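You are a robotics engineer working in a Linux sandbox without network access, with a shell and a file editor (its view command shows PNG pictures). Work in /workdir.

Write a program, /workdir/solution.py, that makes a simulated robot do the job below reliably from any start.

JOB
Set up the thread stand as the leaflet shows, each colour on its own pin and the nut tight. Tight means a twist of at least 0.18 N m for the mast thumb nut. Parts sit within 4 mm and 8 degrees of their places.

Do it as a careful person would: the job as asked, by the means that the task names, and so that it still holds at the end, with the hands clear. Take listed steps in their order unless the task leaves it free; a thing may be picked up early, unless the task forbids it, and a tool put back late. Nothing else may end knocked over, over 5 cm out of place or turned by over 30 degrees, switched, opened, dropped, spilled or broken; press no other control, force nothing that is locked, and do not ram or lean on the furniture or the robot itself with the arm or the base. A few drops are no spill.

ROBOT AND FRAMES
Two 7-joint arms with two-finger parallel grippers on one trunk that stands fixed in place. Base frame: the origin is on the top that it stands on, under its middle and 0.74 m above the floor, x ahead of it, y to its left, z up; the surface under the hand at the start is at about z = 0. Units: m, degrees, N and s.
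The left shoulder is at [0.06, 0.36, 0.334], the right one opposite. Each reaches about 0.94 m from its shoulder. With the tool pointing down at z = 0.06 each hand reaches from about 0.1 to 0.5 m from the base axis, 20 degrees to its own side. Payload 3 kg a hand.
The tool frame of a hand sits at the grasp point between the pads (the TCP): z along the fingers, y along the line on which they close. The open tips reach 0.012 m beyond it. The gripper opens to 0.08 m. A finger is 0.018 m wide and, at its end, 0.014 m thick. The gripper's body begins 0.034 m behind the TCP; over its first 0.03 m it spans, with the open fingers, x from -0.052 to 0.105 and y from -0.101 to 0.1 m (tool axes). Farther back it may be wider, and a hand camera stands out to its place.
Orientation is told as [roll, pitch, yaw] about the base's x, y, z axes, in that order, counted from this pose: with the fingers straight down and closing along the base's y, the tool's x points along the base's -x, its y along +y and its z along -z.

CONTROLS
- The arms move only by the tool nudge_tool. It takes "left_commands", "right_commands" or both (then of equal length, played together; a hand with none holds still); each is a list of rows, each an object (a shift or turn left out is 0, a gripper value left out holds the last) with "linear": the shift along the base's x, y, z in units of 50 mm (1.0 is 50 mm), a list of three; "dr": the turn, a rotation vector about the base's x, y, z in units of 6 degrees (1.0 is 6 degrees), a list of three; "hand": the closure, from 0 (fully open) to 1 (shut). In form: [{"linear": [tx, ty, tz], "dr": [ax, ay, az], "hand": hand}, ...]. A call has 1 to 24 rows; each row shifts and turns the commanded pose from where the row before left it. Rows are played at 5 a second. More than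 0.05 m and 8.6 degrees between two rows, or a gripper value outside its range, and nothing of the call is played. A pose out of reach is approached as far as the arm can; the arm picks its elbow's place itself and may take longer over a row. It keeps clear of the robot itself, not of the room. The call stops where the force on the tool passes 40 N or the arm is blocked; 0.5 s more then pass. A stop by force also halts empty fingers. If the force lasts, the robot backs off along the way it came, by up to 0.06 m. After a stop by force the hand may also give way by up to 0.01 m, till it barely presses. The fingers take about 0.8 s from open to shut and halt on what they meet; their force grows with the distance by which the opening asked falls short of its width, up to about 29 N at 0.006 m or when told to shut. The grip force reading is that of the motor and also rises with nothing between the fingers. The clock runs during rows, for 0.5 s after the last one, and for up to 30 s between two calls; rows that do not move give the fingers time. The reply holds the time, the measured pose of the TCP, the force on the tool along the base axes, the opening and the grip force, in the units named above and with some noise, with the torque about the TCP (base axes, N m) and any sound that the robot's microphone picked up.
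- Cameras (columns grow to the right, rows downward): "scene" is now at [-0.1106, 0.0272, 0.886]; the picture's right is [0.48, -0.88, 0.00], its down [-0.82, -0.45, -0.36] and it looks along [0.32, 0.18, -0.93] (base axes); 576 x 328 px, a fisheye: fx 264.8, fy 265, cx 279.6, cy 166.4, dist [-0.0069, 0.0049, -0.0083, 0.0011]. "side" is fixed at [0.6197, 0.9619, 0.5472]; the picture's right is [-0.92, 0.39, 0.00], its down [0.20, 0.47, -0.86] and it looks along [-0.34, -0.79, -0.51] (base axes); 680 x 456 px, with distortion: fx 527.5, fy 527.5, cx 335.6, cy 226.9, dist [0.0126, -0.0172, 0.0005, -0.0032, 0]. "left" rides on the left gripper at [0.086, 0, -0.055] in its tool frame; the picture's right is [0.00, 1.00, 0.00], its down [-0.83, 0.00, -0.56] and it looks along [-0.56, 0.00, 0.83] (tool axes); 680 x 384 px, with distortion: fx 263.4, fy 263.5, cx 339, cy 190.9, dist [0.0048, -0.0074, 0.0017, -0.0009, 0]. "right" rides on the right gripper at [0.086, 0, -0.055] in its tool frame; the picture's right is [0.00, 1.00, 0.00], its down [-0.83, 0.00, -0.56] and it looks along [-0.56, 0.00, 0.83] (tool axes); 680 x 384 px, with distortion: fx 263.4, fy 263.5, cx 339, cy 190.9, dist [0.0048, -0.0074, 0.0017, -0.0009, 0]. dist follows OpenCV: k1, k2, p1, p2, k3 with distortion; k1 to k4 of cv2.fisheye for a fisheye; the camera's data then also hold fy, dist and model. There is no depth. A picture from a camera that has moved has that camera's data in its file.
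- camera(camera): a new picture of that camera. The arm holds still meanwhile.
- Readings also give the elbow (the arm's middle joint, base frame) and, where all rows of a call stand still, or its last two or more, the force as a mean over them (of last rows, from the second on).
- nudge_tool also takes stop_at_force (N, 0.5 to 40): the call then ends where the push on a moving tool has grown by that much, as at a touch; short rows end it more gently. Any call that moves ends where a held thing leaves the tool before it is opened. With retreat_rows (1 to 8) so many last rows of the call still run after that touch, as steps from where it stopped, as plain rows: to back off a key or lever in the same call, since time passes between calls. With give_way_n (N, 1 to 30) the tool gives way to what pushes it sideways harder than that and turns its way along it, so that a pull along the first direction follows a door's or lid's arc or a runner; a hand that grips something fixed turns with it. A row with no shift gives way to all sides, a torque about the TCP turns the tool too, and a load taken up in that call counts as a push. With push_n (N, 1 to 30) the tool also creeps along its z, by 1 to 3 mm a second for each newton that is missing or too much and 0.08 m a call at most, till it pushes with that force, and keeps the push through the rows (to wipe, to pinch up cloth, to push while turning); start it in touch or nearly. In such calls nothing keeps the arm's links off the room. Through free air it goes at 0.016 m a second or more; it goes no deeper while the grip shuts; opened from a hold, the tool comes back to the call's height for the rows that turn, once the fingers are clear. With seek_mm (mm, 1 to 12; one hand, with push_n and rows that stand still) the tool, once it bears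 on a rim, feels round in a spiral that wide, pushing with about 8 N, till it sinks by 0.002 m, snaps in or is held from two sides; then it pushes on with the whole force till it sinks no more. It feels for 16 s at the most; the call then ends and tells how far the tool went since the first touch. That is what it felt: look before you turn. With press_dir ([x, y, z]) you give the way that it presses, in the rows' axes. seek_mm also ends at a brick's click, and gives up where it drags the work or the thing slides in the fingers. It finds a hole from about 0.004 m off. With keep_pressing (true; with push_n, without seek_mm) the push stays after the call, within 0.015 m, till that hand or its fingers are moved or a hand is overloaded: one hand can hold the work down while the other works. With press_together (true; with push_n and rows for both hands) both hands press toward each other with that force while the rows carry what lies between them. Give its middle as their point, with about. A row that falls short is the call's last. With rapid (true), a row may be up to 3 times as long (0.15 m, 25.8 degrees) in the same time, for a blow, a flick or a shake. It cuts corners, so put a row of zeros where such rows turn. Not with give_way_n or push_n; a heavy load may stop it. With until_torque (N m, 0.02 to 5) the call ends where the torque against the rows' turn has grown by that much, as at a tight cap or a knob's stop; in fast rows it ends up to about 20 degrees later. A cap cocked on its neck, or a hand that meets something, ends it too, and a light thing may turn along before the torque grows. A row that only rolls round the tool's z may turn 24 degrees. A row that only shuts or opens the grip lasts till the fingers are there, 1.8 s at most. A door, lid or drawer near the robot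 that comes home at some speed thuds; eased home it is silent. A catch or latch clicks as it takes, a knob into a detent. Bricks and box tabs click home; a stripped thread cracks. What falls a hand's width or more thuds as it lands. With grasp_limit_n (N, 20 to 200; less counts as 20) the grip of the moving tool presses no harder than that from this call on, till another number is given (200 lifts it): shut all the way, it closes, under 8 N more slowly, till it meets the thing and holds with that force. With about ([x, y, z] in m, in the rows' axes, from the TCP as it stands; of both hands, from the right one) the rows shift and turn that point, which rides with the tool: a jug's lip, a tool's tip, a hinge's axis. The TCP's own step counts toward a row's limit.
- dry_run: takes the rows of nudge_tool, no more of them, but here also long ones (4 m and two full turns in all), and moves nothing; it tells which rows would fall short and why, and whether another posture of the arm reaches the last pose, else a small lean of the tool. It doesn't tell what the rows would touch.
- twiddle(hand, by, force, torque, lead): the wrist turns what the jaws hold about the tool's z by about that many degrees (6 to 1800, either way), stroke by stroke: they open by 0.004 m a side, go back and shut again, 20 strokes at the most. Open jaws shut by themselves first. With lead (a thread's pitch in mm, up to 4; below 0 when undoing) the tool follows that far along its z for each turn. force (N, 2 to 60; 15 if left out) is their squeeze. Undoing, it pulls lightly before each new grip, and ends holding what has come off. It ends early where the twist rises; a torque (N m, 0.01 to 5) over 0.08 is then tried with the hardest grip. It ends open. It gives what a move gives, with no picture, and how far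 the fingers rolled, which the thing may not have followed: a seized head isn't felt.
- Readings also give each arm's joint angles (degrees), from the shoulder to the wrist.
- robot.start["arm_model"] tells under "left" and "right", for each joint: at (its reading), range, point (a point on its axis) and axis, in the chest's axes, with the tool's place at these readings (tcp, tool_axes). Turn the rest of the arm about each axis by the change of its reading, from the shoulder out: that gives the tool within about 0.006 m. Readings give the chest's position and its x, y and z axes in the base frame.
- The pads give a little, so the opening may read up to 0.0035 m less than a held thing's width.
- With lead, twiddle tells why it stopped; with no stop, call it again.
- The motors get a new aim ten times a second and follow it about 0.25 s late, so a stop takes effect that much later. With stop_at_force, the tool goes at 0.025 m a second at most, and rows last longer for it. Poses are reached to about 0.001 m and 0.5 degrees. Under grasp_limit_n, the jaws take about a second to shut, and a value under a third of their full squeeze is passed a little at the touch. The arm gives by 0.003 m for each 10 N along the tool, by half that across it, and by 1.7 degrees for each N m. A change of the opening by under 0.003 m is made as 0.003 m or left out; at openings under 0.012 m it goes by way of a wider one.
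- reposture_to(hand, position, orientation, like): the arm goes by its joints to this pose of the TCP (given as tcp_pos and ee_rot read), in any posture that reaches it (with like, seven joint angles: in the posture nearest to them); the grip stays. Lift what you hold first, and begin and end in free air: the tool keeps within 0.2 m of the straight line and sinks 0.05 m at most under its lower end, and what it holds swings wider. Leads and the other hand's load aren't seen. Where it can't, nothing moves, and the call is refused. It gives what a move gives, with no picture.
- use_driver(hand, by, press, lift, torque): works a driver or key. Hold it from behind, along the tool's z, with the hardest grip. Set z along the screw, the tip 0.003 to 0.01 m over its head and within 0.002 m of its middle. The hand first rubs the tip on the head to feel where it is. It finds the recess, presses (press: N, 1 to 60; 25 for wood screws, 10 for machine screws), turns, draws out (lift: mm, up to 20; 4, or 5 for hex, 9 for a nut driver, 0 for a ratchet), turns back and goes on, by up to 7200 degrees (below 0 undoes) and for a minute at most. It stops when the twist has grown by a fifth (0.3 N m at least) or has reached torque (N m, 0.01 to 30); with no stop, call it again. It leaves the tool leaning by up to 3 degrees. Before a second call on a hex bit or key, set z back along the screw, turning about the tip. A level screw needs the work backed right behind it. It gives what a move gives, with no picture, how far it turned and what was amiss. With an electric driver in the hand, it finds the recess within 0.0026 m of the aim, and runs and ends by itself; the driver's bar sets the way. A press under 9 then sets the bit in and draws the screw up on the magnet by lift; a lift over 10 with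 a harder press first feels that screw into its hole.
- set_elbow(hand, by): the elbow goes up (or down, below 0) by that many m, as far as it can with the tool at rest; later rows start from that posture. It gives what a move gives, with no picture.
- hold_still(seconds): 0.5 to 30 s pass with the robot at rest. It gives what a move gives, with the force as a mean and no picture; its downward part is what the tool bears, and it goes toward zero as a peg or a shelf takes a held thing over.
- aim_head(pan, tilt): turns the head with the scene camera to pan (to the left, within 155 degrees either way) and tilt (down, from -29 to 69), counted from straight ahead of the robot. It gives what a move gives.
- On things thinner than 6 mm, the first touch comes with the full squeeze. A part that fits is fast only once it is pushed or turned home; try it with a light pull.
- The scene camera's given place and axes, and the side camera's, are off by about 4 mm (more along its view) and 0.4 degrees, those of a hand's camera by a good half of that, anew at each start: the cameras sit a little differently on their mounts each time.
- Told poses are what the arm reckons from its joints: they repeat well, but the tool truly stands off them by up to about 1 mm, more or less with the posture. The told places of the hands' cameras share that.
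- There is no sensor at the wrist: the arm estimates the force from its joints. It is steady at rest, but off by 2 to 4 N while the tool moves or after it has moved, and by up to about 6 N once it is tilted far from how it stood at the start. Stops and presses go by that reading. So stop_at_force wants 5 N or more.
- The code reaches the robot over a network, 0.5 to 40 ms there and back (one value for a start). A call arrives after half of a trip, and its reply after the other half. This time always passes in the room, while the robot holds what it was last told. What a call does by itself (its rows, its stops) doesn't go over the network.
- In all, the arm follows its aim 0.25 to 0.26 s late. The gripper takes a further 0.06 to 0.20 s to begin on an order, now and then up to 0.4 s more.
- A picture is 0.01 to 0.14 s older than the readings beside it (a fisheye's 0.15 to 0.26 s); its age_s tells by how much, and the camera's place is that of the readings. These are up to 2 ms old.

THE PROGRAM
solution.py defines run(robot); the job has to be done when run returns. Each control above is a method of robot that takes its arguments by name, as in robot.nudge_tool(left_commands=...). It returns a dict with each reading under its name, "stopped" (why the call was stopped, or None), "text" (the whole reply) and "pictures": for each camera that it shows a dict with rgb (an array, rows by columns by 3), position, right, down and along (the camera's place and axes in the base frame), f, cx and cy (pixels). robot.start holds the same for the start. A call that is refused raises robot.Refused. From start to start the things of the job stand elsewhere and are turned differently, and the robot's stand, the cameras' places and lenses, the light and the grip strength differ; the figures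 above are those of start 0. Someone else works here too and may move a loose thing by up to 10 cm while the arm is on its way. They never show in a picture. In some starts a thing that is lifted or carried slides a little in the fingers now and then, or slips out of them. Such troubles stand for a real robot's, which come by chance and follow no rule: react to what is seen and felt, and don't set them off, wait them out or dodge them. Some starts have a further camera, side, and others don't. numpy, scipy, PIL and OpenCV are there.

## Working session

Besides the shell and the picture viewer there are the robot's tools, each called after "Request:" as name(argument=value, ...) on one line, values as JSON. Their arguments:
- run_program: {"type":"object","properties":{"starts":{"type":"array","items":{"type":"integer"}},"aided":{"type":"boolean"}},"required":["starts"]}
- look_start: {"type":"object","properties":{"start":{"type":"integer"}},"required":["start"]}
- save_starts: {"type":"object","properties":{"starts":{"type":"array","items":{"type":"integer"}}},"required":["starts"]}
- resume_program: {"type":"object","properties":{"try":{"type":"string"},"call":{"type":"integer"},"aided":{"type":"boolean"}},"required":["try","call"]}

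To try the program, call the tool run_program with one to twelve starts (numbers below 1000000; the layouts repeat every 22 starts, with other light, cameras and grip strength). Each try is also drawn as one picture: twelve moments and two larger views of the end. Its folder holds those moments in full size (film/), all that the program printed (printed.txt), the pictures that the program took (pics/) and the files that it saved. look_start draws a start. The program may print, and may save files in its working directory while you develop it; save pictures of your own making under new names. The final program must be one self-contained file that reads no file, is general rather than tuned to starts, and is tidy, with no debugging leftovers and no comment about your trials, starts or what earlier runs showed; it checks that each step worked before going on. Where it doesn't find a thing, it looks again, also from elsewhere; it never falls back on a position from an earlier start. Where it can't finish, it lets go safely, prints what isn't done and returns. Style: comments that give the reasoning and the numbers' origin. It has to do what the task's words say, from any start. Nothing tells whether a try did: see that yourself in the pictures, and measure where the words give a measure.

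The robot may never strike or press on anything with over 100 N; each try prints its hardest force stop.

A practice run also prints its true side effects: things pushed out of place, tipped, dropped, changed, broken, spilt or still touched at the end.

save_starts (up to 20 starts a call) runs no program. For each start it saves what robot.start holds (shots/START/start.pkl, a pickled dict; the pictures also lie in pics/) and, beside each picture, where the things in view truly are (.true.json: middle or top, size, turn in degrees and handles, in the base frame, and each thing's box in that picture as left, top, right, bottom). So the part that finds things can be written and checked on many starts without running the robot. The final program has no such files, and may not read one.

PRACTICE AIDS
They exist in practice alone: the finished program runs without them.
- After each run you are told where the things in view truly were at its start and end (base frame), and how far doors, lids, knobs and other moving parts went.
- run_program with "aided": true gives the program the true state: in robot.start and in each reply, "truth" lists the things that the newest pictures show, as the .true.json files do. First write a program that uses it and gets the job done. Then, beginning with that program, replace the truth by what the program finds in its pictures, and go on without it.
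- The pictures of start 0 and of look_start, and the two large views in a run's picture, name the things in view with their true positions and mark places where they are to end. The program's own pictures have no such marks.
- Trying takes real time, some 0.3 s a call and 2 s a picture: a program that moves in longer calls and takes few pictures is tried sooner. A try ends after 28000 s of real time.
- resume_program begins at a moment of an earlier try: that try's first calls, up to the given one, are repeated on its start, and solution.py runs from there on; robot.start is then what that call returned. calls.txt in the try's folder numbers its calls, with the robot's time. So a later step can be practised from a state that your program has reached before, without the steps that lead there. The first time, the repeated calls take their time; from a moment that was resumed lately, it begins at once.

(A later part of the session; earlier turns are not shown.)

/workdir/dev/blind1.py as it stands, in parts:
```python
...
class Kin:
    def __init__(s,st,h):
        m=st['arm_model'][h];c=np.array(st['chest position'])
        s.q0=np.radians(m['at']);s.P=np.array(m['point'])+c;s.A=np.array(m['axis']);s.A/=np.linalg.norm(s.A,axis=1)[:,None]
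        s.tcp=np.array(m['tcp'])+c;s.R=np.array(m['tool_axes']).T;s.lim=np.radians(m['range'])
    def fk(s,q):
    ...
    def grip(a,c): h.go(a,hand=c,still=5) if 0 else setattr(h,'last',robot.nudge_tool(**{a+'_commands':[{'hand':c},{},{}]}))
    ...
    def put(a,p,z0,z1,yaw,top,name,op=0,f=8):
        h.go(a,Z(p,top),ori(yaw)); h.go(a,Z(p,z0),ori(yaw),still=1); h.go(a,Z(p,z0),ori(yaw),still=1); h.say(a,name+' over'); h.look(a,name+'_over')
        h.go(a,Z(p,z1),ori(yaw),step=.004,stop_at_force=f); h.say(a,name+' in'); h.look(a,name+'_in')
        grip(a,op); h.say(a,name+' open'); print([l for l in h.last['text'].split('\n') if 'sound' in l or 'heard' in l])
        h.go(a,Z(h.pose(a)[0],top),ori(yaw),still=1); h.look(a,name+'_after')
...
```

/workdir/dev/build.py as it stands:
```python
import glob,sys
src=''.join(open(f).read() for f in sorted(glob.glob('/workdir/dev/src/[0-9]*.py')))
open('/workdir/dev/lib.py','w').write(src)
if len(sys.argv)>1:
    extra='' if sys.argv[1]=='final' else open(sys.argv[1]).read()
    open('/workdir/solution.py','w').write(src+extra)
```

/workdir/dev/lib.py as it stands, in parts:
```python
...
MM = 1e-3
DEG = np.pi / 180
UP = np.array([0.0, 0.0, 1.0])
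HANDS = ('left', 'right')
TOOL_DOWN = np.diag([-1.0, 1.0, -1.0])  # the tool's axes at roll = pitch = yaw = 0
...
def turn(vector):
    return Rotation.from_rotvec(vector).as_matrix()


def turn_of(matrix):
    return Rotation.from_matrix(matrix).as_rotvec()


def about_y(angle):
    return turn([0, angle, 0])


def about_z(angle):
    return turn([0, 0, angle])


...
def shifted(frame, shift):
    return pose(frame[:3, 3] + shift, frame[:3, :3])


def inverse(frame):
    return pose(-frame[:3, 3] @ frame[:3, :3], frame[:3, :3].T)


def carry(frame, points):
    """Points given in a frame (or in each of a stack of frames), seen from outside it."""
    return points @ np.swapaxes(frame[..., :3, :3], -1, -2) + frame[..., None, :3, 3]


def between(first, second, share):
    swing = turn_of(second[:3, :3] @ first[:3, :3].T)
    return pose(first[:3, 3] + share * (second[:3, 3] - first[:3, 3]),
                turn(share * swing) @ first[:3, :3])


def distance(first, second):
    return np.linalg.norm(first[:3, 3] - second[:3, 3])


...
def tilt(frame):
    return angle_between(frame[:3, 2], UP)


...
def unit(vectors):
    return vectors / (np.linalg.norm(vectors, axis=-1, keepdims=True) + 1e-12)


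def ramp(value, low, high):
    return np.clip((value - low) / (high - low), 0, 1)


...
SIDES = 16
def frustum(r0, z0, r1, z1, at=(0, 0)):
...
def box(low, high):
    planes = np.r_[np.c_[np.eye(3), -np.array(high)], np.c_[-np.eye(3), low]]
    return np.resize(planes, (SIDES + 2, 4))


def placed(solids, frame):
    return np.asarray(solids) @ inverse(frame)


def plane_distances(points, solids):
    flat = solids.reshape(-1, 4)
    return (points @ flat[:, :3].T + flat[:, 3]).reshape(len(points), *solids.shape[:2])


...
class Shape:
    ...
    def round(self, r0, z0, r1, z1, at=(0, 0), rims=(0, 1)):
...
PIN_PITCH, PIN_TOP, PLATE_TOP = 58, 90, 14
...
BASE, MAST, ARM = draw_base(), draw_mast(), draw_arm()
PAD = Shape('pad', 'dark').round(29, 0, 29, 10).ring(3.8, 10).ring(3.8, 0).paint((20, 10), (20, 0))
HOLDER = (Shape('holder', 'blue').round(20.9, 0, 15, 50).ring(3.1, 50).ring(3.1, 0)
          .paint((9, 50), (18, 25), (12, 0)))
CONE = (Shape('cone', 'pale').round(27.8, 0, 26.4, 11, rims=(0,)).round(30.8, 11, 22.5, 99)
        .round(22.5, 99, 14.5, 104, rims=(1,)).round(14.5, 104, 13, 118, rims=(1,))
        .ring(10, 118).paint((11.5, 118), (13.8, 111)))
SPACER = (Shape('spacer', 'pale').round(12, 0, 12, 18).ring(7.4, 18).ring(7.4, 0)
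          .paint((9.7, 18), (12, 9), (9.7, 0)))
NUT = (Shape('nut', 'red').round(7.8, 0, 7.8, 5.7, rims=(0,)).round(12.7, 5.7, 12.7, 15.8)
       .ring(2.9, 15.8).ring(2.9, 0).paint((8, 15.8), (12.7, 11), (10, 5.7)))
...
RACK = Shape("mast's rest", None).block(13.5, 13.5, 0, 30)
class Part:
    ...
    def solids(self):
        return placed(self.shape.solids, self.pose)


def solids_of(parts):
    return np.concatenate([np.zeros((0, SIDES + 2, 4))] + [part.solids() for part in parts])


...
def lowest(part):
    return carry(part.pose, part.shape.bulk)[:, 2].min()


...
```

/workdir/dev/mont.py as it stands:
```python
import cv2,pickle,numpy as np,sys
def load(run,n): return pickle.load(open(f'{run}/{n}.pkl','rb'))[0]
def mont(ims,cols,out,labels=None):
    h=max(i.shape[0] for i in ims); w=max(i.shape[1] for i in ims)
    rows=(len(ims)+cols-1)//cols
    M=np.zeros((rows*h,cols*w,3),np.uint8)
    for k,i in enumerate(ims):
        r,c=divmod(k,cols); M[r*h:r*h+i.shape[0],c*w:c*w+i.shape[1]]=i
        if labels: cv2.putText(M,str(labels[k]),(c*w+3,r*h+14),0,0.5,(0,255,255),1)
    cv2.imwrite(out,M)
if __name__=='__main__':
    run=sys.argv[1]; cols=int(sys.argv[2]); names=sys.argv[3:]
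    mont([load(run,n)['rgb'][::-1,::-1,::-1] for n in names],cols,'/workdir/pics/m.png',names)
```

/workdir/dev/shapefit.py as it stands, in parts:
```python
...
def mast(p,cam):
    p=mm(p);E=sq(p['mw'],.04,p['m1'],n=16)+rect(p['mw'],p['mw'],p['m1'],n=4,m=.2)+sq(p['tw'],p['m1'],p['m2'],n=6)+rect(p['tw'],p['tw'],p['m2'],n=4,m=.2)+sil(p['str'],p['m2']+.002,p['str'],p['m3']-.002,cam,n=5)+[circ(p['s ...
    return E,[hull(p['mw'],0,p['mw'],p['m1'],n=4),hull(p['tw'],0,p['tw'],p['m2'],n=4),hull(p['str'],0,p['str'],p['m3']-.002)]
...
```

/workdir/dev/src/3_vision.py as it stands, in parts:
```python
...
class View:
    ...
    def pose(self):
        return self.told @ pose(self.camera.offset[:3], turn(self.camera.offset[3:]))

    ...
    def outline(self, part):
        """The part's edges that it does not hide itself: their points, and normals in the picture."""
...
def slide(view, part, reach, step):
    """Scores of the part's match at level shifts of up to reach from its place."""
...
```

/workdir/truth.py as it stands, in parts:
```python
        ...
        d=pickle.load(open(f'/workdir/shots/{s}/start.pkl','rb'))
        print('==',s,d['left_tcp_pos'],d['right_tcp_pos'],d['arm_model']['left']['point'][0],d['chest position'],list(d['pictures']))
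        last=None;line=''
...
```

View /workdir/pics/m.png

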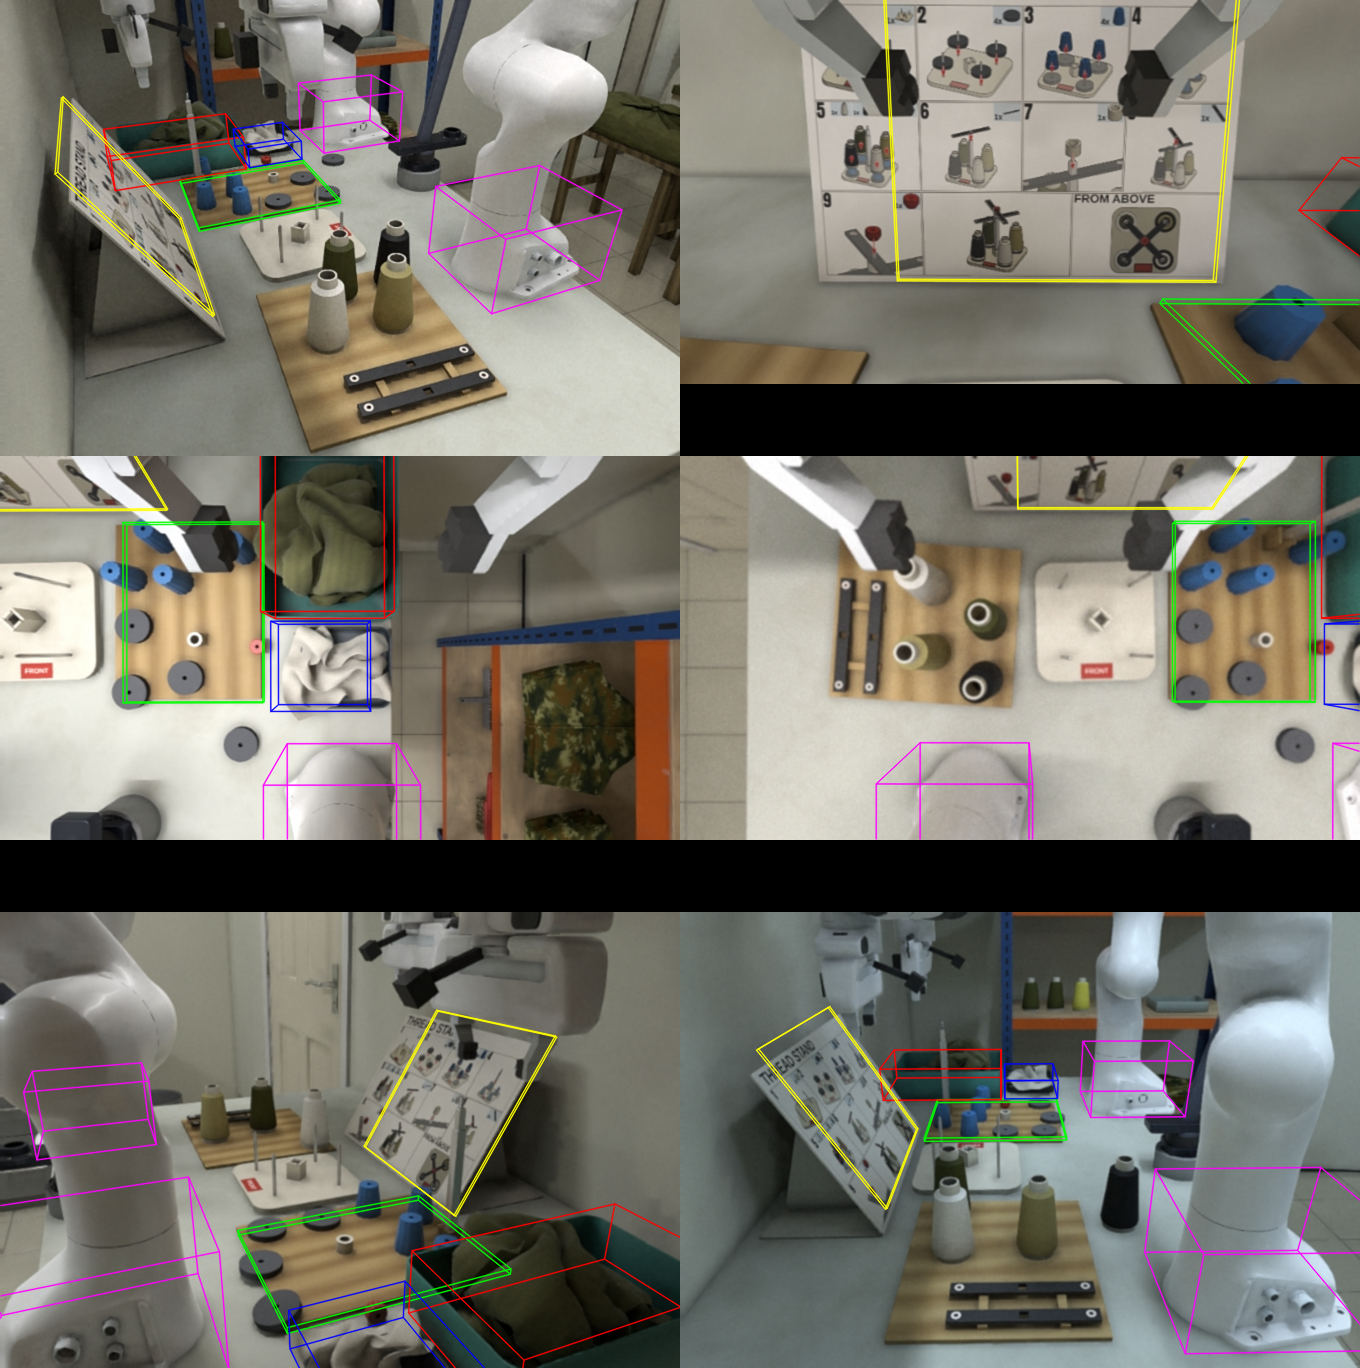

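```bash
cd /workdir/dev && python3 - <<'E'
import pickle,numpy as np
P=np.array([pickle.load(open(f'../shots/{s}/start.pkl','rb'))['pictures']['scene']['position'] for s in range(40)]);print(P.min(0),P.max(0))
st=pickle.load(open('../shots/0/start.pkl','rb'));print(st['arm_model']['left']['range'],st['arm_model']['right']['range'],[k for k in st['pictures']['left'] if k!='rgb'])
print({tuple(sorted(pickle.load(open(f'../shots/{s}/start.pkl','rb'))['pictures'][h].keys())) for s in range(40) for h in('left','right')})
print(sorted({round(pickle.load(open(f'../shots/{s}/start.pkl','rb'))['pictures']['left']['f']) for s in range(40)}))
E
cat > src/5_arm.py <<'E'
# ---------------------------------------------------------------------- arms

# Balls that wrap the links: (joint that carries it, x, y, z from the shoulder, radius), with all
# joints at 0 and so the arm straight up. They follow the arm's published outline.
LINK_BALLS = np.array([
    (0, 0, 0, -.17, .06), (0, 0, -.02, -.09, .06), (0, 0, -.07, 0, .06), (1, 0, .07, 0, .06),
    (1, 0, 0, 0, .06), (1, 0, .025, .08, .06), (1, 0, 0, .15, .06), (2, 0, 0, .21, .058),
    (2, .035, .015, .265, .06), (2, .0825, .055, .316, .058), (3, .0825, -.055, .316, .058),
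    (3, .0825, 0, .316, .058), (3, .035, -.015, .37, .06), (3, 0, 0, .42, .058),
    (4, 0, 0, .47, .058), (4, 0, .045, .52, .052), (4, 0, .08, .58, .04), (4, 0, .085, .64, .042),
    (4, 0, .075, .70, .056), (5, 0, .01, .70, .055), (5, -.045, 0, .70, .052),
    (5, -.088, 0, .665, .05), (5, -.088, 0, .715, .05)])
# The same for the flange and, roughly, the hand: (x, y, z, radius) in the tool's frame.
HAND_BALLS = np.array([
    (0, 0, -.135, .047), (0, .06, -.125, .034), (0, -.066, -.067, .04), (0, -.022, -.067, .04),
    (0, .022, -.067, .04), (0, .066, -.067, .04), (.086, 0, -.062, .022), (.055, 0, -.08, .015),
    (-.03, 0, -.065, .028), (0, -.045, -.01, .022), (0, .045, -.01, .022)])
RADII = np.r_[LINK_BALLS[:, 4], HAND_BALLS[:, 3]]
TRUNK, MOVING, WRIST = slice(0, 8), slice(2, None), slice(17, None)  # of these balls
LINKS = slice(7, len(LINK_BALLS) + 2)  # the hand itself is checked by the finer model below


def shell(low, high, spacing):
    """Points on a box: close together on the side of the fingers, wider apart on the others."""
    def grid(gap):
        lines = [np.linspace(a, b, int(np.ceil((b - a) / gap)) + 1) for a, b in zip(low, high)]
        return np.stack(np.meshgrid(*lines), axis=-1).reshape(-1, 3)

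    fine, coarse = grid(spacing), grid(1.5 * spacing)
    walls = (coarse[:, :2] == low[:2]).any(axis=1) | (coarse[:, :2] == high[:2]).any(axis=1)
    return np.r_[fine[fine[:, 2] == high[2]], coarse[walls & (coarse[:, 2] < high[2])]]


# Palm, rear block, camera and its strut; the points are too close for a pin to pass between.
BODY = np.r_[shell((-.03, -.101, -.1), (.03, .101, -.034), .007),
             shell((-.052, -.025, -.09), (-.032, .025, -.04), .009),
             shell((.068, -.017, -.085), (.105, .017, -.038), .009),
             shell((.035, -.007, -.095), (.068, .007, -.06), .009)]


def hand_points(gap):
    finger = np.array([(x, gap / 2 + share * (0.0171 - 0.26 * z), z) for x in (-.0095, 0, .0095)
                       for share in (0, 0.5, 1) for z in np.linspace(-0.034, 0.012, 7)])
    return np.r_[finger, finger * [1, -1, 1], BODY]


class Arm:
    """The kinematics of an arm. Postures are arrays (n, 7), with the same signs for both arms."""

    def __init__(self, model, chest):
        points, axes = carry(chest, np.array(model['point'])), unit(np.array(model['axis'])) @ chest[:3, :3].T
        self.set_axes(points, axes)
        links = self.links(-np.radians([model['at']]))[0]
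        axes = np.einsum('jab,jb->ja', links[:, :3, :3], axes)
        self.signs = np.where(axes[:, 2] < -0.9, -1, 1)  # one arm counts its rolling joints the other way
        self.set_axes(carry(links, points[:, None])[:, 0], axes * self.signs[:, None])
        self.limits = np.sort(np.radians(model['range']) * self.signs[:, None], axis=1).T
        tool = pose(model['tcp'], turn(turn_of(np.array(model['tool_axes']).T)))
        self.tool = links[-1] @ chest @ tool
        self.shoulder = np.r_[self.points[0, :2], self.points[1, 2]]
        self.carriers = np.r_[LINK_BALLS[:, 0], np.full(len(HAND_BALLS), 6)].astype(int)
        self.centres = np.r_[LINK_BALLS[:, 1:4] + self.shoulder, carry(self.tool, HAND_BALLS[:, :3])]

    def set_axes(self, points, axes):
        self.points, self.axes = points, axes
        self.screws = np.zeros((7, 4, 4))
        self.screws[:, :3, :3] = np.cross(np.eye(3), axes[:, None])
        self.screws[:, :3, 3] = np.cross(points, axes)

    def links(self, postures):
        angles = postures[..., None, None]
        links = np.eye(4) + np.sin(angles) * self.screws + (1 - np.cos(angles)) * (self.screws @ self.screws)
        for joint in range(1, 7):
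            links[:, joint] = links[:, joint - 1] @ links[:, joint]
        return links

    def balls(self, postures):
        return carry(self.links(postures)[:, self.carriers], self.centres[:, None])[:, :, 0]

    def solve(self, postures, goals, rounds=2, damping=1e-5):
        """Move to the goals by the least joint motion, as the robot's own controller does.

        Returns the postures and whether each got there with 3 degrees to spare at every joint.
        """
        for left in range(rounds, -1, -1):
            links = self.links(postures)
            tools = links[:, -1] @ self.tool
            error = np.c_[goals[..., :3, 3] - tools[:, :3, 3],
                          turn_of(goals[..., :3, :3] @ tools[:, :3, :3].swapaxes(1, 2))]
            if left == 0:
                spare = np.minimum(postures - self.limits[0], self.limits[1] - postures).min(axis=1)
                return postures, (np.linalg.norm(error, axis=1) < 2 * MM) & (spare > 3 * DEG)
            axes = np.einsum('njab,jb->nja', links[..., :3, :3], self.axes)
            levers = tools[:, None, :3, 3] - carry(links, self.points[:, None])[:, :, 0]
            effect = np.concatenate([np.cross(axes, levers), axes], axis=2)
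            step = (effect @ np.linalg.solve(effect.swapaxes(1, 2) @ effect + damping * np.eye(6), error[..., None]))[..., 0]
            step /= np.maximum(1, abs(step).max(axis=1, keepdims=True) / 0.5)
            postures = np.clip(postures + step, *self.limits)

    def postures_for(self, goals):
        """Postures that reach the goals, with the elbow up or swung aside, and the goal of each."""
        wrists = goals[:, :3, 3] - 0.2 * goals[:, :3, 2] - self.shoulder
        bearing, far = np.arctan2(wrists[:, 1], wrists[:, 0]), np.hypot(wrists[:, 0], wrists[:, 1])
        seeds = []
        for swing in np.array([0, -35, 35, -70, 70]) * DEG:
            seed = np.tile(np.radians([0, 0, 0, 0, 0, 60, 0.0]), (len(goals), 1))
            seed[:, 0], seed[:, 1], seed[:, 2], seed[:, 3] = bearing - swing, 2 * far - 0.7, swing, 3.3 - 2.4 * far
            seed = np.clip(seed, *self.limits)
            swung = (self.links(seed)[:, -1] @ self.tool)[:, :3, :3].swapaxes(1, 2) @ goals[:, :3, :3]
            roll = np.arctan2(swung[:, 1, 0] - swung[:, 0, 1], swung[:, 0, 0] + swung[:, 1, 1])
            middle = self.limits[:, 6].mean()
            seed[:, 6] = (roll - middle + np.pi) % (2 * np.pi) - np.pi + middle
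            seeds.append(np.clip(seed, *self.limits))
        which = np.tile(np.arange(len(goals)), len(seeds))
        postures, reached = self.solve(np.concatenate(seeds), goals[which], rounds=16, damping=1e-3)
        return postures[reached], which[reached]

    def strain(self, postures):
        """A cost: an elbow swung aside, a joint near its end, a stretched arm."""
        spare = np.minimum(postures - self.limits[0], self.limits[1] - postures)
        return (0.5 * postures[:, 2] ** 2 + 0.3 * postures[:, 4] ** 2 + ramp(spare, 20 * DEG, 0).sum(axis=1)
                + 2 * ramp(postures[:, 3], 75 * DEG, 35 * DEG))


E
cat > src/6_room.py <<'E'
# ----------------------------------------------------------------- workplace

FAR = 3.0
TABLE_TOP = box([-FAR, -FAR, -1], [FAR, FAR, 0])
# Until the mast has been found, all of this space counts as taken: up to the mast's top on the
# table, the leaflet and the wall behind it, the shelf overhead, and the racking on the right.
UNSEEN = np.array([box([0.2, -FAR, 0], [FAR, FAR, 0.23]), box([0, -FAR, 0], [FAR, FAR, 0.13]),
                   box([0.6, -FAR, 0], [FAR, FAR, 0.26]), box([0.7, -FAR, 0], [FAR, FAR, FAR]),
                   box([0.28, -FAR, 0.665], [FAR, FAR, FAR]), box([-FAR, -FAR, 0], [0.37, -0.66, FAR])])
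# The workplace's furniture, measured from the foot of the mast's rest, which is built into it.
BOARD = (-0.275, 0.033, -0.078, 0.17)
BOARD_TOP = 8 * MM
FURNITURE = np.array([
    box([-0.10, -0.30, 0], [0.18, -0.098, 0.092]),  # the bin, with its round front corner
    box([-0.13, -0.30, 0], [0, -0.128, 0.092]),
    frustum(0.031, 0, 0.031, 0.092, (-0.10, -0.128)),
    box([-0.08, -0.26, 0], [0.12, -0.14, 0.13]),  # the cloth in it
    box([-0.29, -0.29, 0], [-0.138, -0.108, 0.058]),  # the tray of rags
    placed(box([-0.003, 0.08, -0.1], [0.3, 0.53, 0.325]), pose([0.06, 0, 0], about_y(30 * DEG))),  # the leaflet
    box([0.25, -FAR, 0], [FAR, FAR, FAR]),  # the wall
    box([-0.15, -FAR, 0.665], [FAR, FAR, FAR])])  # the shelf

SNUG, ROOMY = 2.5 * MM, 20 * MM  # the least room for the hand: going straight up or down, and across
OWN_BODY = 22 * MM  # the controller won't go nearer than about this to the robot itself


def room_left(points, solids, radii=0.0):
    """For each set of points (n, m, 3), its distance from the solids, up to 0.05 m."""
    result = np.full(len(points), 0.05)
    for index, cloud in enumerate(points):
        middle = (cloud.min(axis=0) + cloud.max(axis=0)) / 2
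        size = np.sqrt(((cloud - middle) ** 2).sum(axis=1).max()) + np.max(radii) + 0.05
        near = solids[plane_distances(middle[None], solids)[0].max(axis=1) < size]
        if len(near):
            planes = near.swapaxes(0, 1).reshape(-1, 4).astype(np.float32)
            gaps = (planes[:, :3] @ cloud.T.astype(np.float32) + planes[:, 3:]).reshape(SIDES + 2, len(near), -1)
            result[index] = min(0.05, (gaps.max(axis=0).min(axis=0) - radii).min())
    return result


def ball_gaps(balls, radii, others, other_radii):
    apart = np.linalg.norm(balls[:, :, None] - others[:, None], axis=-1)
    return (apart - radii[:, None] - other_radii).min(axis=(1, 2))


class World:
    """What stands where, and what room that leaves the arms."""

    def __init__(self, start):
        chest = pose(start['chest position'], np.array(start['chest axes']).T)
        self.arms = {hand: Arm(start['arm_model'][hand], chest) for hand in HANDS}
        self.parts, self.rest = [], None
        self.furniture, self.floors = UNSEEN, TABLE_TOP[None]
        # The robot's still parts: the post of its head, which leans back, and the arms' feet.
        post = pose([-0.03, 0, 0.05], about_y(-9 * DEG))
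        self.body = [frustum(0.05, 0, 0.05, 0.09, (-0.03, 0)), placed(frustum(0.025, 0, 0.025, 0.95), post),
                     box([-0.16, -0.07, 0.03], [-0.03, 0.07, 0.09]), box([-0.25, -0.08, 0.82], [-0.06, 0.08, 1])]
        for arm in self.arms.values():
            foot = pose([*arm.shoulder[:2], 0])
            self.body += [placed(frustum(0.078, 0, 0.06, 0.14), foot),
                          placed(box([-0.155, -0.095, 0], [-0.02, 0.095, 0.07]), foot)]
        self.body = np.array(self.body)

    def furnish(self, mast):
        foot = pose([*mast.pose[:2, 3], 0])
        self.rest = Part(RACK, shifted(foot, UP * BOARD_TOP))
        racking = box([-FAR, -FAR, 0], [foot[0, 3] - 0.12, min(-0.66, foot[1, 3] - 0.30), FAR])
        self.furniture = np.r_[placed(FURNITURE, foot), self.rest.solids(), [racking]]
        board = box([BOARD[0], BOARD[2], -1], [BOARD[1], BOARD[3], BOARD_TOP])
        self.floors = np.array([TABLE_TOP, placed(board, foot)])

    def obstacles(self, without=None):
        return np.r_[self.furniture, solids_of([part for part in self.parts if part is not without])]

    def arm_room(self, hand, postures, idle, solids):
        """The room to spare round the links; idle is the other arm's posture."""
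        arm, other = self.arms[hand], self.arms[other_hand(hand)]
        balls = arm.balls(postures)
        own = np.minimum.reduce([
            ball_gaps(balls[:, WRIST], RADII[WRIST], balls[:, TRUNK], RADII[TRUNK]),
            ball_gaps(balls[:, MOVING], RADII[MOVING], other.balls(idle[None]), RADII),
            room_left(balls[:, LINKS.start:], self.body, RADII[LINKS.start:])])
        return np.minimum(own - OWN_BODY, room_left(balls[:, LINKS], np.r_[solids, self.floors], RADII[LINKS]) - 5 * MM)


def other_hand(hand):
    return HANDS[hand == 'left']


# --------------------------------------------------------------------- paths

def leg(start, end, long_way=False):
    """Poses along a straight move, a row's length apart. It turns about the vertical the short or
    the long way round, so that what the hand holds stays upright and the wrist stays in its range."""
    swing = end[:3, :3] @ start[:3, :3].T
    twist = np.arctan2(swing[1, 0] - swing[0, 1], swing[0, 0] + swing[1, 1])
    twist -= 2 * np.pi * np.sign(twist) * long_way
    untwisted = pose(end[:3, 3], about_z(-twist) @ end[:3, :3])
    lean = np.linalg.norm(turn_of(untwisted[:3, :3] @ start[:3, :3].T))
    count = int(np.ceil(max(distance(start, end) / 0.03, np.hypot(twist, lean) / (8 * DEG), 1)))
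    poses = np.array([between(start, untwisted, share) for share in np.arange(1, count + 1) / count])
    poses[:, :3, :3] = turn(np.outer(np.arange(1, count + 1) / count * twist, UP)) @ poses[:, :3, :3]
    return poses


def at_height(frame, z):
    return shifted(frame, UP * (z - frame[2, 3]))


class Planner:
    """Plans for one hand while the other arm stands still."""

    def __init__(self, world, hand, idle, without=None):
        self.world, self.hand, self.idle = world, hand, idle
        self.arm, self.solids = world.arms[hand], world.obstacles(without)

    def room(self, postures):
        return self.world.arm_room(self.hand, postures, self.idle, self.solids)

    def stance(self, tools, costs, rises):
        """The cheapest of some tool poses that the arm can hold, from there straight up by a rise.

        Returns the cost, the pose's index and the posture at the top, or None.
        """
        tools, rises = np.array(tools), np.broadcast_to(rises, len(tools))
        postures, which = self.arm.postures_for(tools)
        if len(which) == 0:
            return None
        cost, room = np.array(costs)[which] + self.arm.strain(postures), self.room(postures)
        for share in (0.25, 0.5, 0.75, 1):
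            keep = np.argsort(np.where(room > 0, cost, np.inf))[:min(40, (room > 0).sum())]
            if len(keep) == 0:
                return None
            which, cost, goals = which[keep], cost[keep], tools[which[keep]].copy()
            goals[:, 2, 3] += share * rises[which]
            postures, reached = self.arm.solve(postures[keep], goals, rounds=3)
            room = np.where(reached, np.minimum(room[keep], self.room(postures)), -1)
        cost = np.where(room > 0, cost + 2 * ramp(room, 0.02, 0), np.inf)
        best = cost.argmin()
        return (cost[best], which[best], postures[best]) if room[best] > 0 else None

    def follow(self, posture, poses, least=0.0):
        """The posture after the tool has gone through the poses, or None if the arm can't follow."""
        postures = [posture[None]]
        for goal in poses:
            after, reached = self.arm.solve(postures[-1], goal, rounds=3)
            if not reached[0] and len(postures) > 2 or abs(after - postures[-1]).max() > 25 * DEG:
                return None
            postures.append(after)
        if len(poses) and self.room(np.concatenate(postures[1:])).min() < least:
            return None
        return postures[-1][0]

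    def swing(self, posture, wanted, tool):
        """Postures, 20 degrees apart at most, that take the elbow over while the tool stays put."""
        steps = []
        for _ in range(10):
            gap = abs(wanted - posture).max()
            if gap < 6 * DEG:
                return steps
            after, reached = self.arm.solve((posture + (wanted - posture) * min(1, 20 * DEG / gap))[None], tool, rounds=4)
            if not reached[0] or self.room(after)[0] < 0 or abs(after[0] - posture).max() < 2 * DEG:
                return None
            posture = after[0]
            steps.append(posture)
        return None

    def route(self, posture, start, goal, wanted, cloud):
        """A way up, across and down to the goal that ends near the wanted posture.

        cloud holds the points of the hand and its load. The result is a list of
        steps, each either an array of poses or a list of postures; None if there is no way.
        """
        least = min(0.0, self.room(posture[None])[0] - 2 * MM)
        snug = min(SNUG, room_left(carry(start[None], cloud), self.solids)[0] - MM)
        level = max(start[2, 3], goal[2, 3])
        front = self.arm.shoulder[:2] + 0.42 * unit(goal[:2, 3] + start[:2, 3] - 2 * self.arm.shoulder[:2])
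        for detour in (None, front, np.array([0.36, 0.0])):
            for height in np.r_[level, np.arange(level + 0.03, 0.47, 0.03)]:
                high, over = at_height(start, height), at_height(goal, height)
                rise, fall = leg(start, high), leg(over, goal)
                if room_left(carry(np.r_[rise, fall], cloud), self.solids).min() < snug:
                    continue
                for long_way in (False, True):
                    across = leg(high, over, long_way)
                    if detour is not None:
                        half = across[len(across) // 2].copy()
                        half[:2, 3] = detour
                        across = np.r_[leg(high, half), leg(half, over)]
                    steps = self.join(posture, wanted, rise, across, fall, cloud, least)
                    if steps:
                        return steps
        return None

    def join(self, posture, wanted, rise, across, fall, cloud, least):
        # The wrist rolls against the tool's turn: that rules out one way round at once.
        path = np.r_[rise[-1:], across]
        twist = turn_of(path[1:, :3, :3] @ path[:-1, :3, :3].swapaxes(1, 2))[:, 2].sum()
        change = wanted - posture
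        if abs(change[0] + change[2] - change[6] - twist) > np.pi:
            return None
        if room_left(carry(path, cloud), np.r_[self.solids, self.world.floors]).min() < ROOMY:
            return None
        risen = self.follow(posture, rise, least)
        over = self.follow(wanted, np.r_[fall[-2::-1], across[-1:]])
        if risen is None or over is None:
            return None
        arrived = self.follow(risen, across, least)
        swing = None if arrived is None else self.swing(arrived, over, across[-1])
        if swing is not None:
            return [rise, across, swing, fall]
        ready = self.follow(over, path[-2::-1])
        swing = None if ready is None else self.swing(risen, ready, rise[-1])
        return None if swing is None else [rise, swing, across, fall]


E
cat > src/7_grips.py <<'E'
# ----------------------------------------------------------- grips and seats

# Where the fingers take a part: (height of the TCP on its axis, width there, cost), in mm.
# Deep grips come first, since they leave room for a part to slide.
GRIPS = {PAD: [(14, 58, 0)], HOLDER: [(37, 36, 0), (46, 34, 1.5)],
         CONE: [(92, 49, 0), (117, 29, 1), (70, 54, 1.5)], MAST: [(191, 10, 0), (150, 14, 1)],
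         ARM: [(8, 20, 0), (12, 20, 1)], SPACER: [(14.5, 24, 0)], NUT: [(15.5, 25.4, 0)]}
LYING_GRIPS = {HOLDER: [(28, 38, 0)], SPACER: [(9, 24, 0)], NUT: [(10.5, 25.4, 0)]}
SPINS = {MAST: 4, ARM: 2}  # a square part is taken across its flats; a round one from any side
LEANS = (0, 15, -15, 30, -30, 45, -45, 60, -60, 75, -75, 90, -90, 110, -110, 135, -135)
LOOK_HEIGHT = 0.165  # the fingertips clear every cone on the table from here up


class Seat:
    """Where a part belongs, in the frame of what carries it (mm).

    entry is the height over the seat at which the part meets its pin or hole,
    lead how far it has to go on to be surely threaded, and drop how far it may
    slide by itself if the hand can't follow. play is the miss that still enters.
    """

    def __init__(self, name, shape, carrier, place, entry, lead, drop, play, degrees=0):
        self.name, self.shape, self.carrier, self.part = name, shape, carrier, None
        self.local = pose(np.array(place) * MM, about_z(degrees * DEG))
        self.entry, self.lead, self.drop, self.play = np.array([entry, lead, drop, play]) * MM


def leaflet():
    """The seats in the leaflet's steps. Seen from the FRONT label, the cones are black and white
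    in front and green and khaki behind; the lower arm serves black and khaki."""
    pins = {'black': (-1, 1), 'white': (-1, -1), 'green': (1, 1), 'khaki': (1, -1)}
    pins = {colour: np.array(side) * PIN_PITCH for colour, side in pins.items()}
    on_pad = PLATE_TOP + 10
    return [
        [Seat(f'pad for {colour}', PAD, BASE, [*pin, PLATE_TOP], PIN_TOP - PLATE_TOP, 7, 48, 2.5)
         for colour, pin in pins.items()],
        [Seat(f'holder for {colour}', HOLDER, BASE, [*pin, on_pad], PIN_TOP - on_pad, 7, 12, 1.8)
         for colour, pin in pins.items()],
        [Seat('mast', MAST, BASE, [0, 0, PLATE_TOP], 46 - PLATE_TOP, 8, 0, 2.5, degrees=45)],
        [Seat(colour, CONE, BASE, [*pin, on_pad], PIN_TOP - on_pad, 40, 0, 5) for colour, pin in pins.items()],
        [Seat('lower guide arm', ARM, MAST, [0, 0, 176], 44, 24, 12, 2.5, degrees=90)],
        [Seat('spacer', SPACER, MAST, [0, 0, 182], 38, 24, 6, 2.5)],
        [Seat('upper guide arm', ARM, MAST, [0, 0, 200], 20, 18, 0, 2.5)],
        [Seat('nut', NUT, MAST, [0, 0, 206], 14, 5, 0, 1.1)]]


def spins(shape):
    count = SPINS.get(shape, 24)
    return [pose(axes=about_z(2 * np.pi * index / count)) for index in range(count)]


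def grips(part):
    """(cost, tool pose in the part's frame, width) for each grip, before any spin about its axis."""
    upright = tilt(part.pose) < 40 * DEG
    table = GRIPS[part.shape] if upright else LYING_GRIPS.get(part.shape, GRIPS[part.shape])
    return sorted(((cost + abs(lean - (0 if upright else 45 * np.sign(lean))) / 15,
                    pose(UP * height * MM, about_y(lean * DEG) @ TOOL_DOWN), width * MM)
                   for height, width, cost in table for lean in LEANS if abs(lean) <= 60 or not upright),
                  key=lambda grip: grip[0])


def any_grips(part):
    """Grips on a small part however it lies; the jaws turn it square as they shut."""
    middle = inverse(part.pose) @ pose(part.middle)
    return [(abs(lean) / 15, middle @ pose(axes=about_y(lean * DEG) @ TOOL_DOWN), 0.03) for lean in LEANS[:7]]


def opening(width):
    return min(0.08, width + 0.018)


def usable(tool):
    """The fingers point downward, and close about level."""
    return tool[2, 2] < -np.cos(65 * DEG) and abs(tool[2, 1]) < np.sin(22 * DEG)


def hand_options(world, tools, gap, solids, rise_by=0.0, floor=0.0):
    """Those tool poses that leave the hand room, down to them from straight above.

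    A pose is raised as far as the table asks, and by up to rise_by for other
    things. Returns the poses and a cost for each.
    """
    cloud, options, costs = hand_points(gap), [], []
    for tool in filter(usable, tools):
        points = carry(tool, cloud)
        lift = max(0, 2 * MM - min(room_left(points[None], world.floors)[0], points[:, 2].min() - floor))
        if lift > 5 * MM + rise_by:
            continue
        for extra in np.arange(lift, max(lift, rise_by) + MM / 2, 3 * MM):
            room = room_left((points + UP * extra)[None], solids)[0]
            if room > SNUG + (2 * MM if extra + 3 * MM <= rise_by else 0):
                room = min(room, room_left(points + UP * (extra + np.array([0.015, 0.04, 0.08]))[:, None, None], solids).min())
                if room > SNUG:
                    options.append(shifted(tool, UP * extra))
                    costs.append(3 * ramp(room, 9 * MM, SNUG) + lift / (3 * MM) + extra / (30 * MM))
                break
    return options, costs


def pick_options(world, part, hold, width, spin_about=None):
    frame = part.pose if spin_about is None else spin_about
    tools = [frame @ spin @ inverse(frame) @ part.pose @ hold for spin in spins(part.shape)]
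    floor = lowest(part) - (7 * MM if part.shape is ARM else 0)  # the guide arms lie on slats
    return hand_options(world, tools, opening(width), world.obstacles(), floor=max(floor, 0))


def place_options(world, part, goals, hold, width, drop):
    """Tool poses that put the part, held so, at one of the goal poses."""
    tools, costs = [], []
    for goal in goals:
        found = hand_options(world, [goal @ hold], opening(width), world.obstacles(part), rise_by=drop)
        tools, costs = tools + found[0], costs + found[1]
    return tools, costs


E
python3 build.py; cat > t6.py <<'E'
from tools import *
st=pickle.load(open('../shots/0/start.pkl','rb'));W=World(st)
for h in HANDS:
    a=W.arms[h];q=np.radians(st[h+'_joint angles'])*a.signs
    print(a.signs,a.shoulder*1e3,(a.links(q[None])[0,-1]@a.tool)[:3,3]*1e3,st[h+'_tcp_pos'],np.degrees(a.limits[:,6]))
    t=time.time();G=np.array([pose([.35,0,.1],about_z(y*DEG)@TOOL_DOWN) for y in range(0,360,15)]);p,w=a.postures_for(G);print(len(p),time.time()-t);print(np.degrees(p[w==3]))
print(len(hand_points(.05)))
E
python3 t6.py
```

```text
[-0.1129 -0.0504  0.886 ] [-0.0795  0.0327  0.918 ]
[[-164.0, 164.0], [-99.0, 99.0], [-164.0, 164.0], [6.0, 174.0], [-164.0, 164.0], [-33.0, 179.0], [-209.0, 119.0]] [[-164.0, 164.0], [-99.0, 99.0], [-164.0, 164.0], [6.0, 174.0], [-164.0, 164.0], [-33.0, 179.0], [-209.0, 119.0]] ['position', 'right', 'down', 'along', 'f', 'cx', 'cy', 'fy', 'dist', 'model', 'age_s']
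{('age_s', 'along', 'cx', 'cy', 'dist', 'down', 'f', 'fy', 'model', 'position', 'rgb', 'right')}
[263]
[-1  1 -1  1 -1  1 -1] [ 60.  360.  333.8] [422.4 316.3 340.2] [0.4224, 0.3163, 0.3404] [-119.  209.]
107 0.014664411544799805
[[ -51.1   11.8    0.   144.7   -0.    23.5  -96.1]
 [ -19.4   13.8  -29.2  144.3   16.3   24.5 -107.9]
 [ -82.9   13.8   29.2  144.3  -16.3   24.5  -84.4]
 [-102.9   18.6   47.4  143.2  -30.7   27.3  -74.2]]
[1 1 1 1 1 1 1] [  60.  -360.   333.8] [ 567.9 -102.5  284.9] [0.5674, -0.1022, 0.2851] [-209.  119.]
107 0.014992952346801758
[[ 51.1  11.8   0.  144.7   0.   23.5   6.1]
 [ 82.9  13.8 -29.2 144.3  16.3  24.5  -5.6]
 [ 19.4  13.8  29.2 144.3 -16.3  24.5  17.9]
 [102.9  18.6 -47.4 143.2  30.7  27.3 -15.8]
 [ -0.6  18.6  47.4 143.2 -30.7  27.3  28.1]]
989
```

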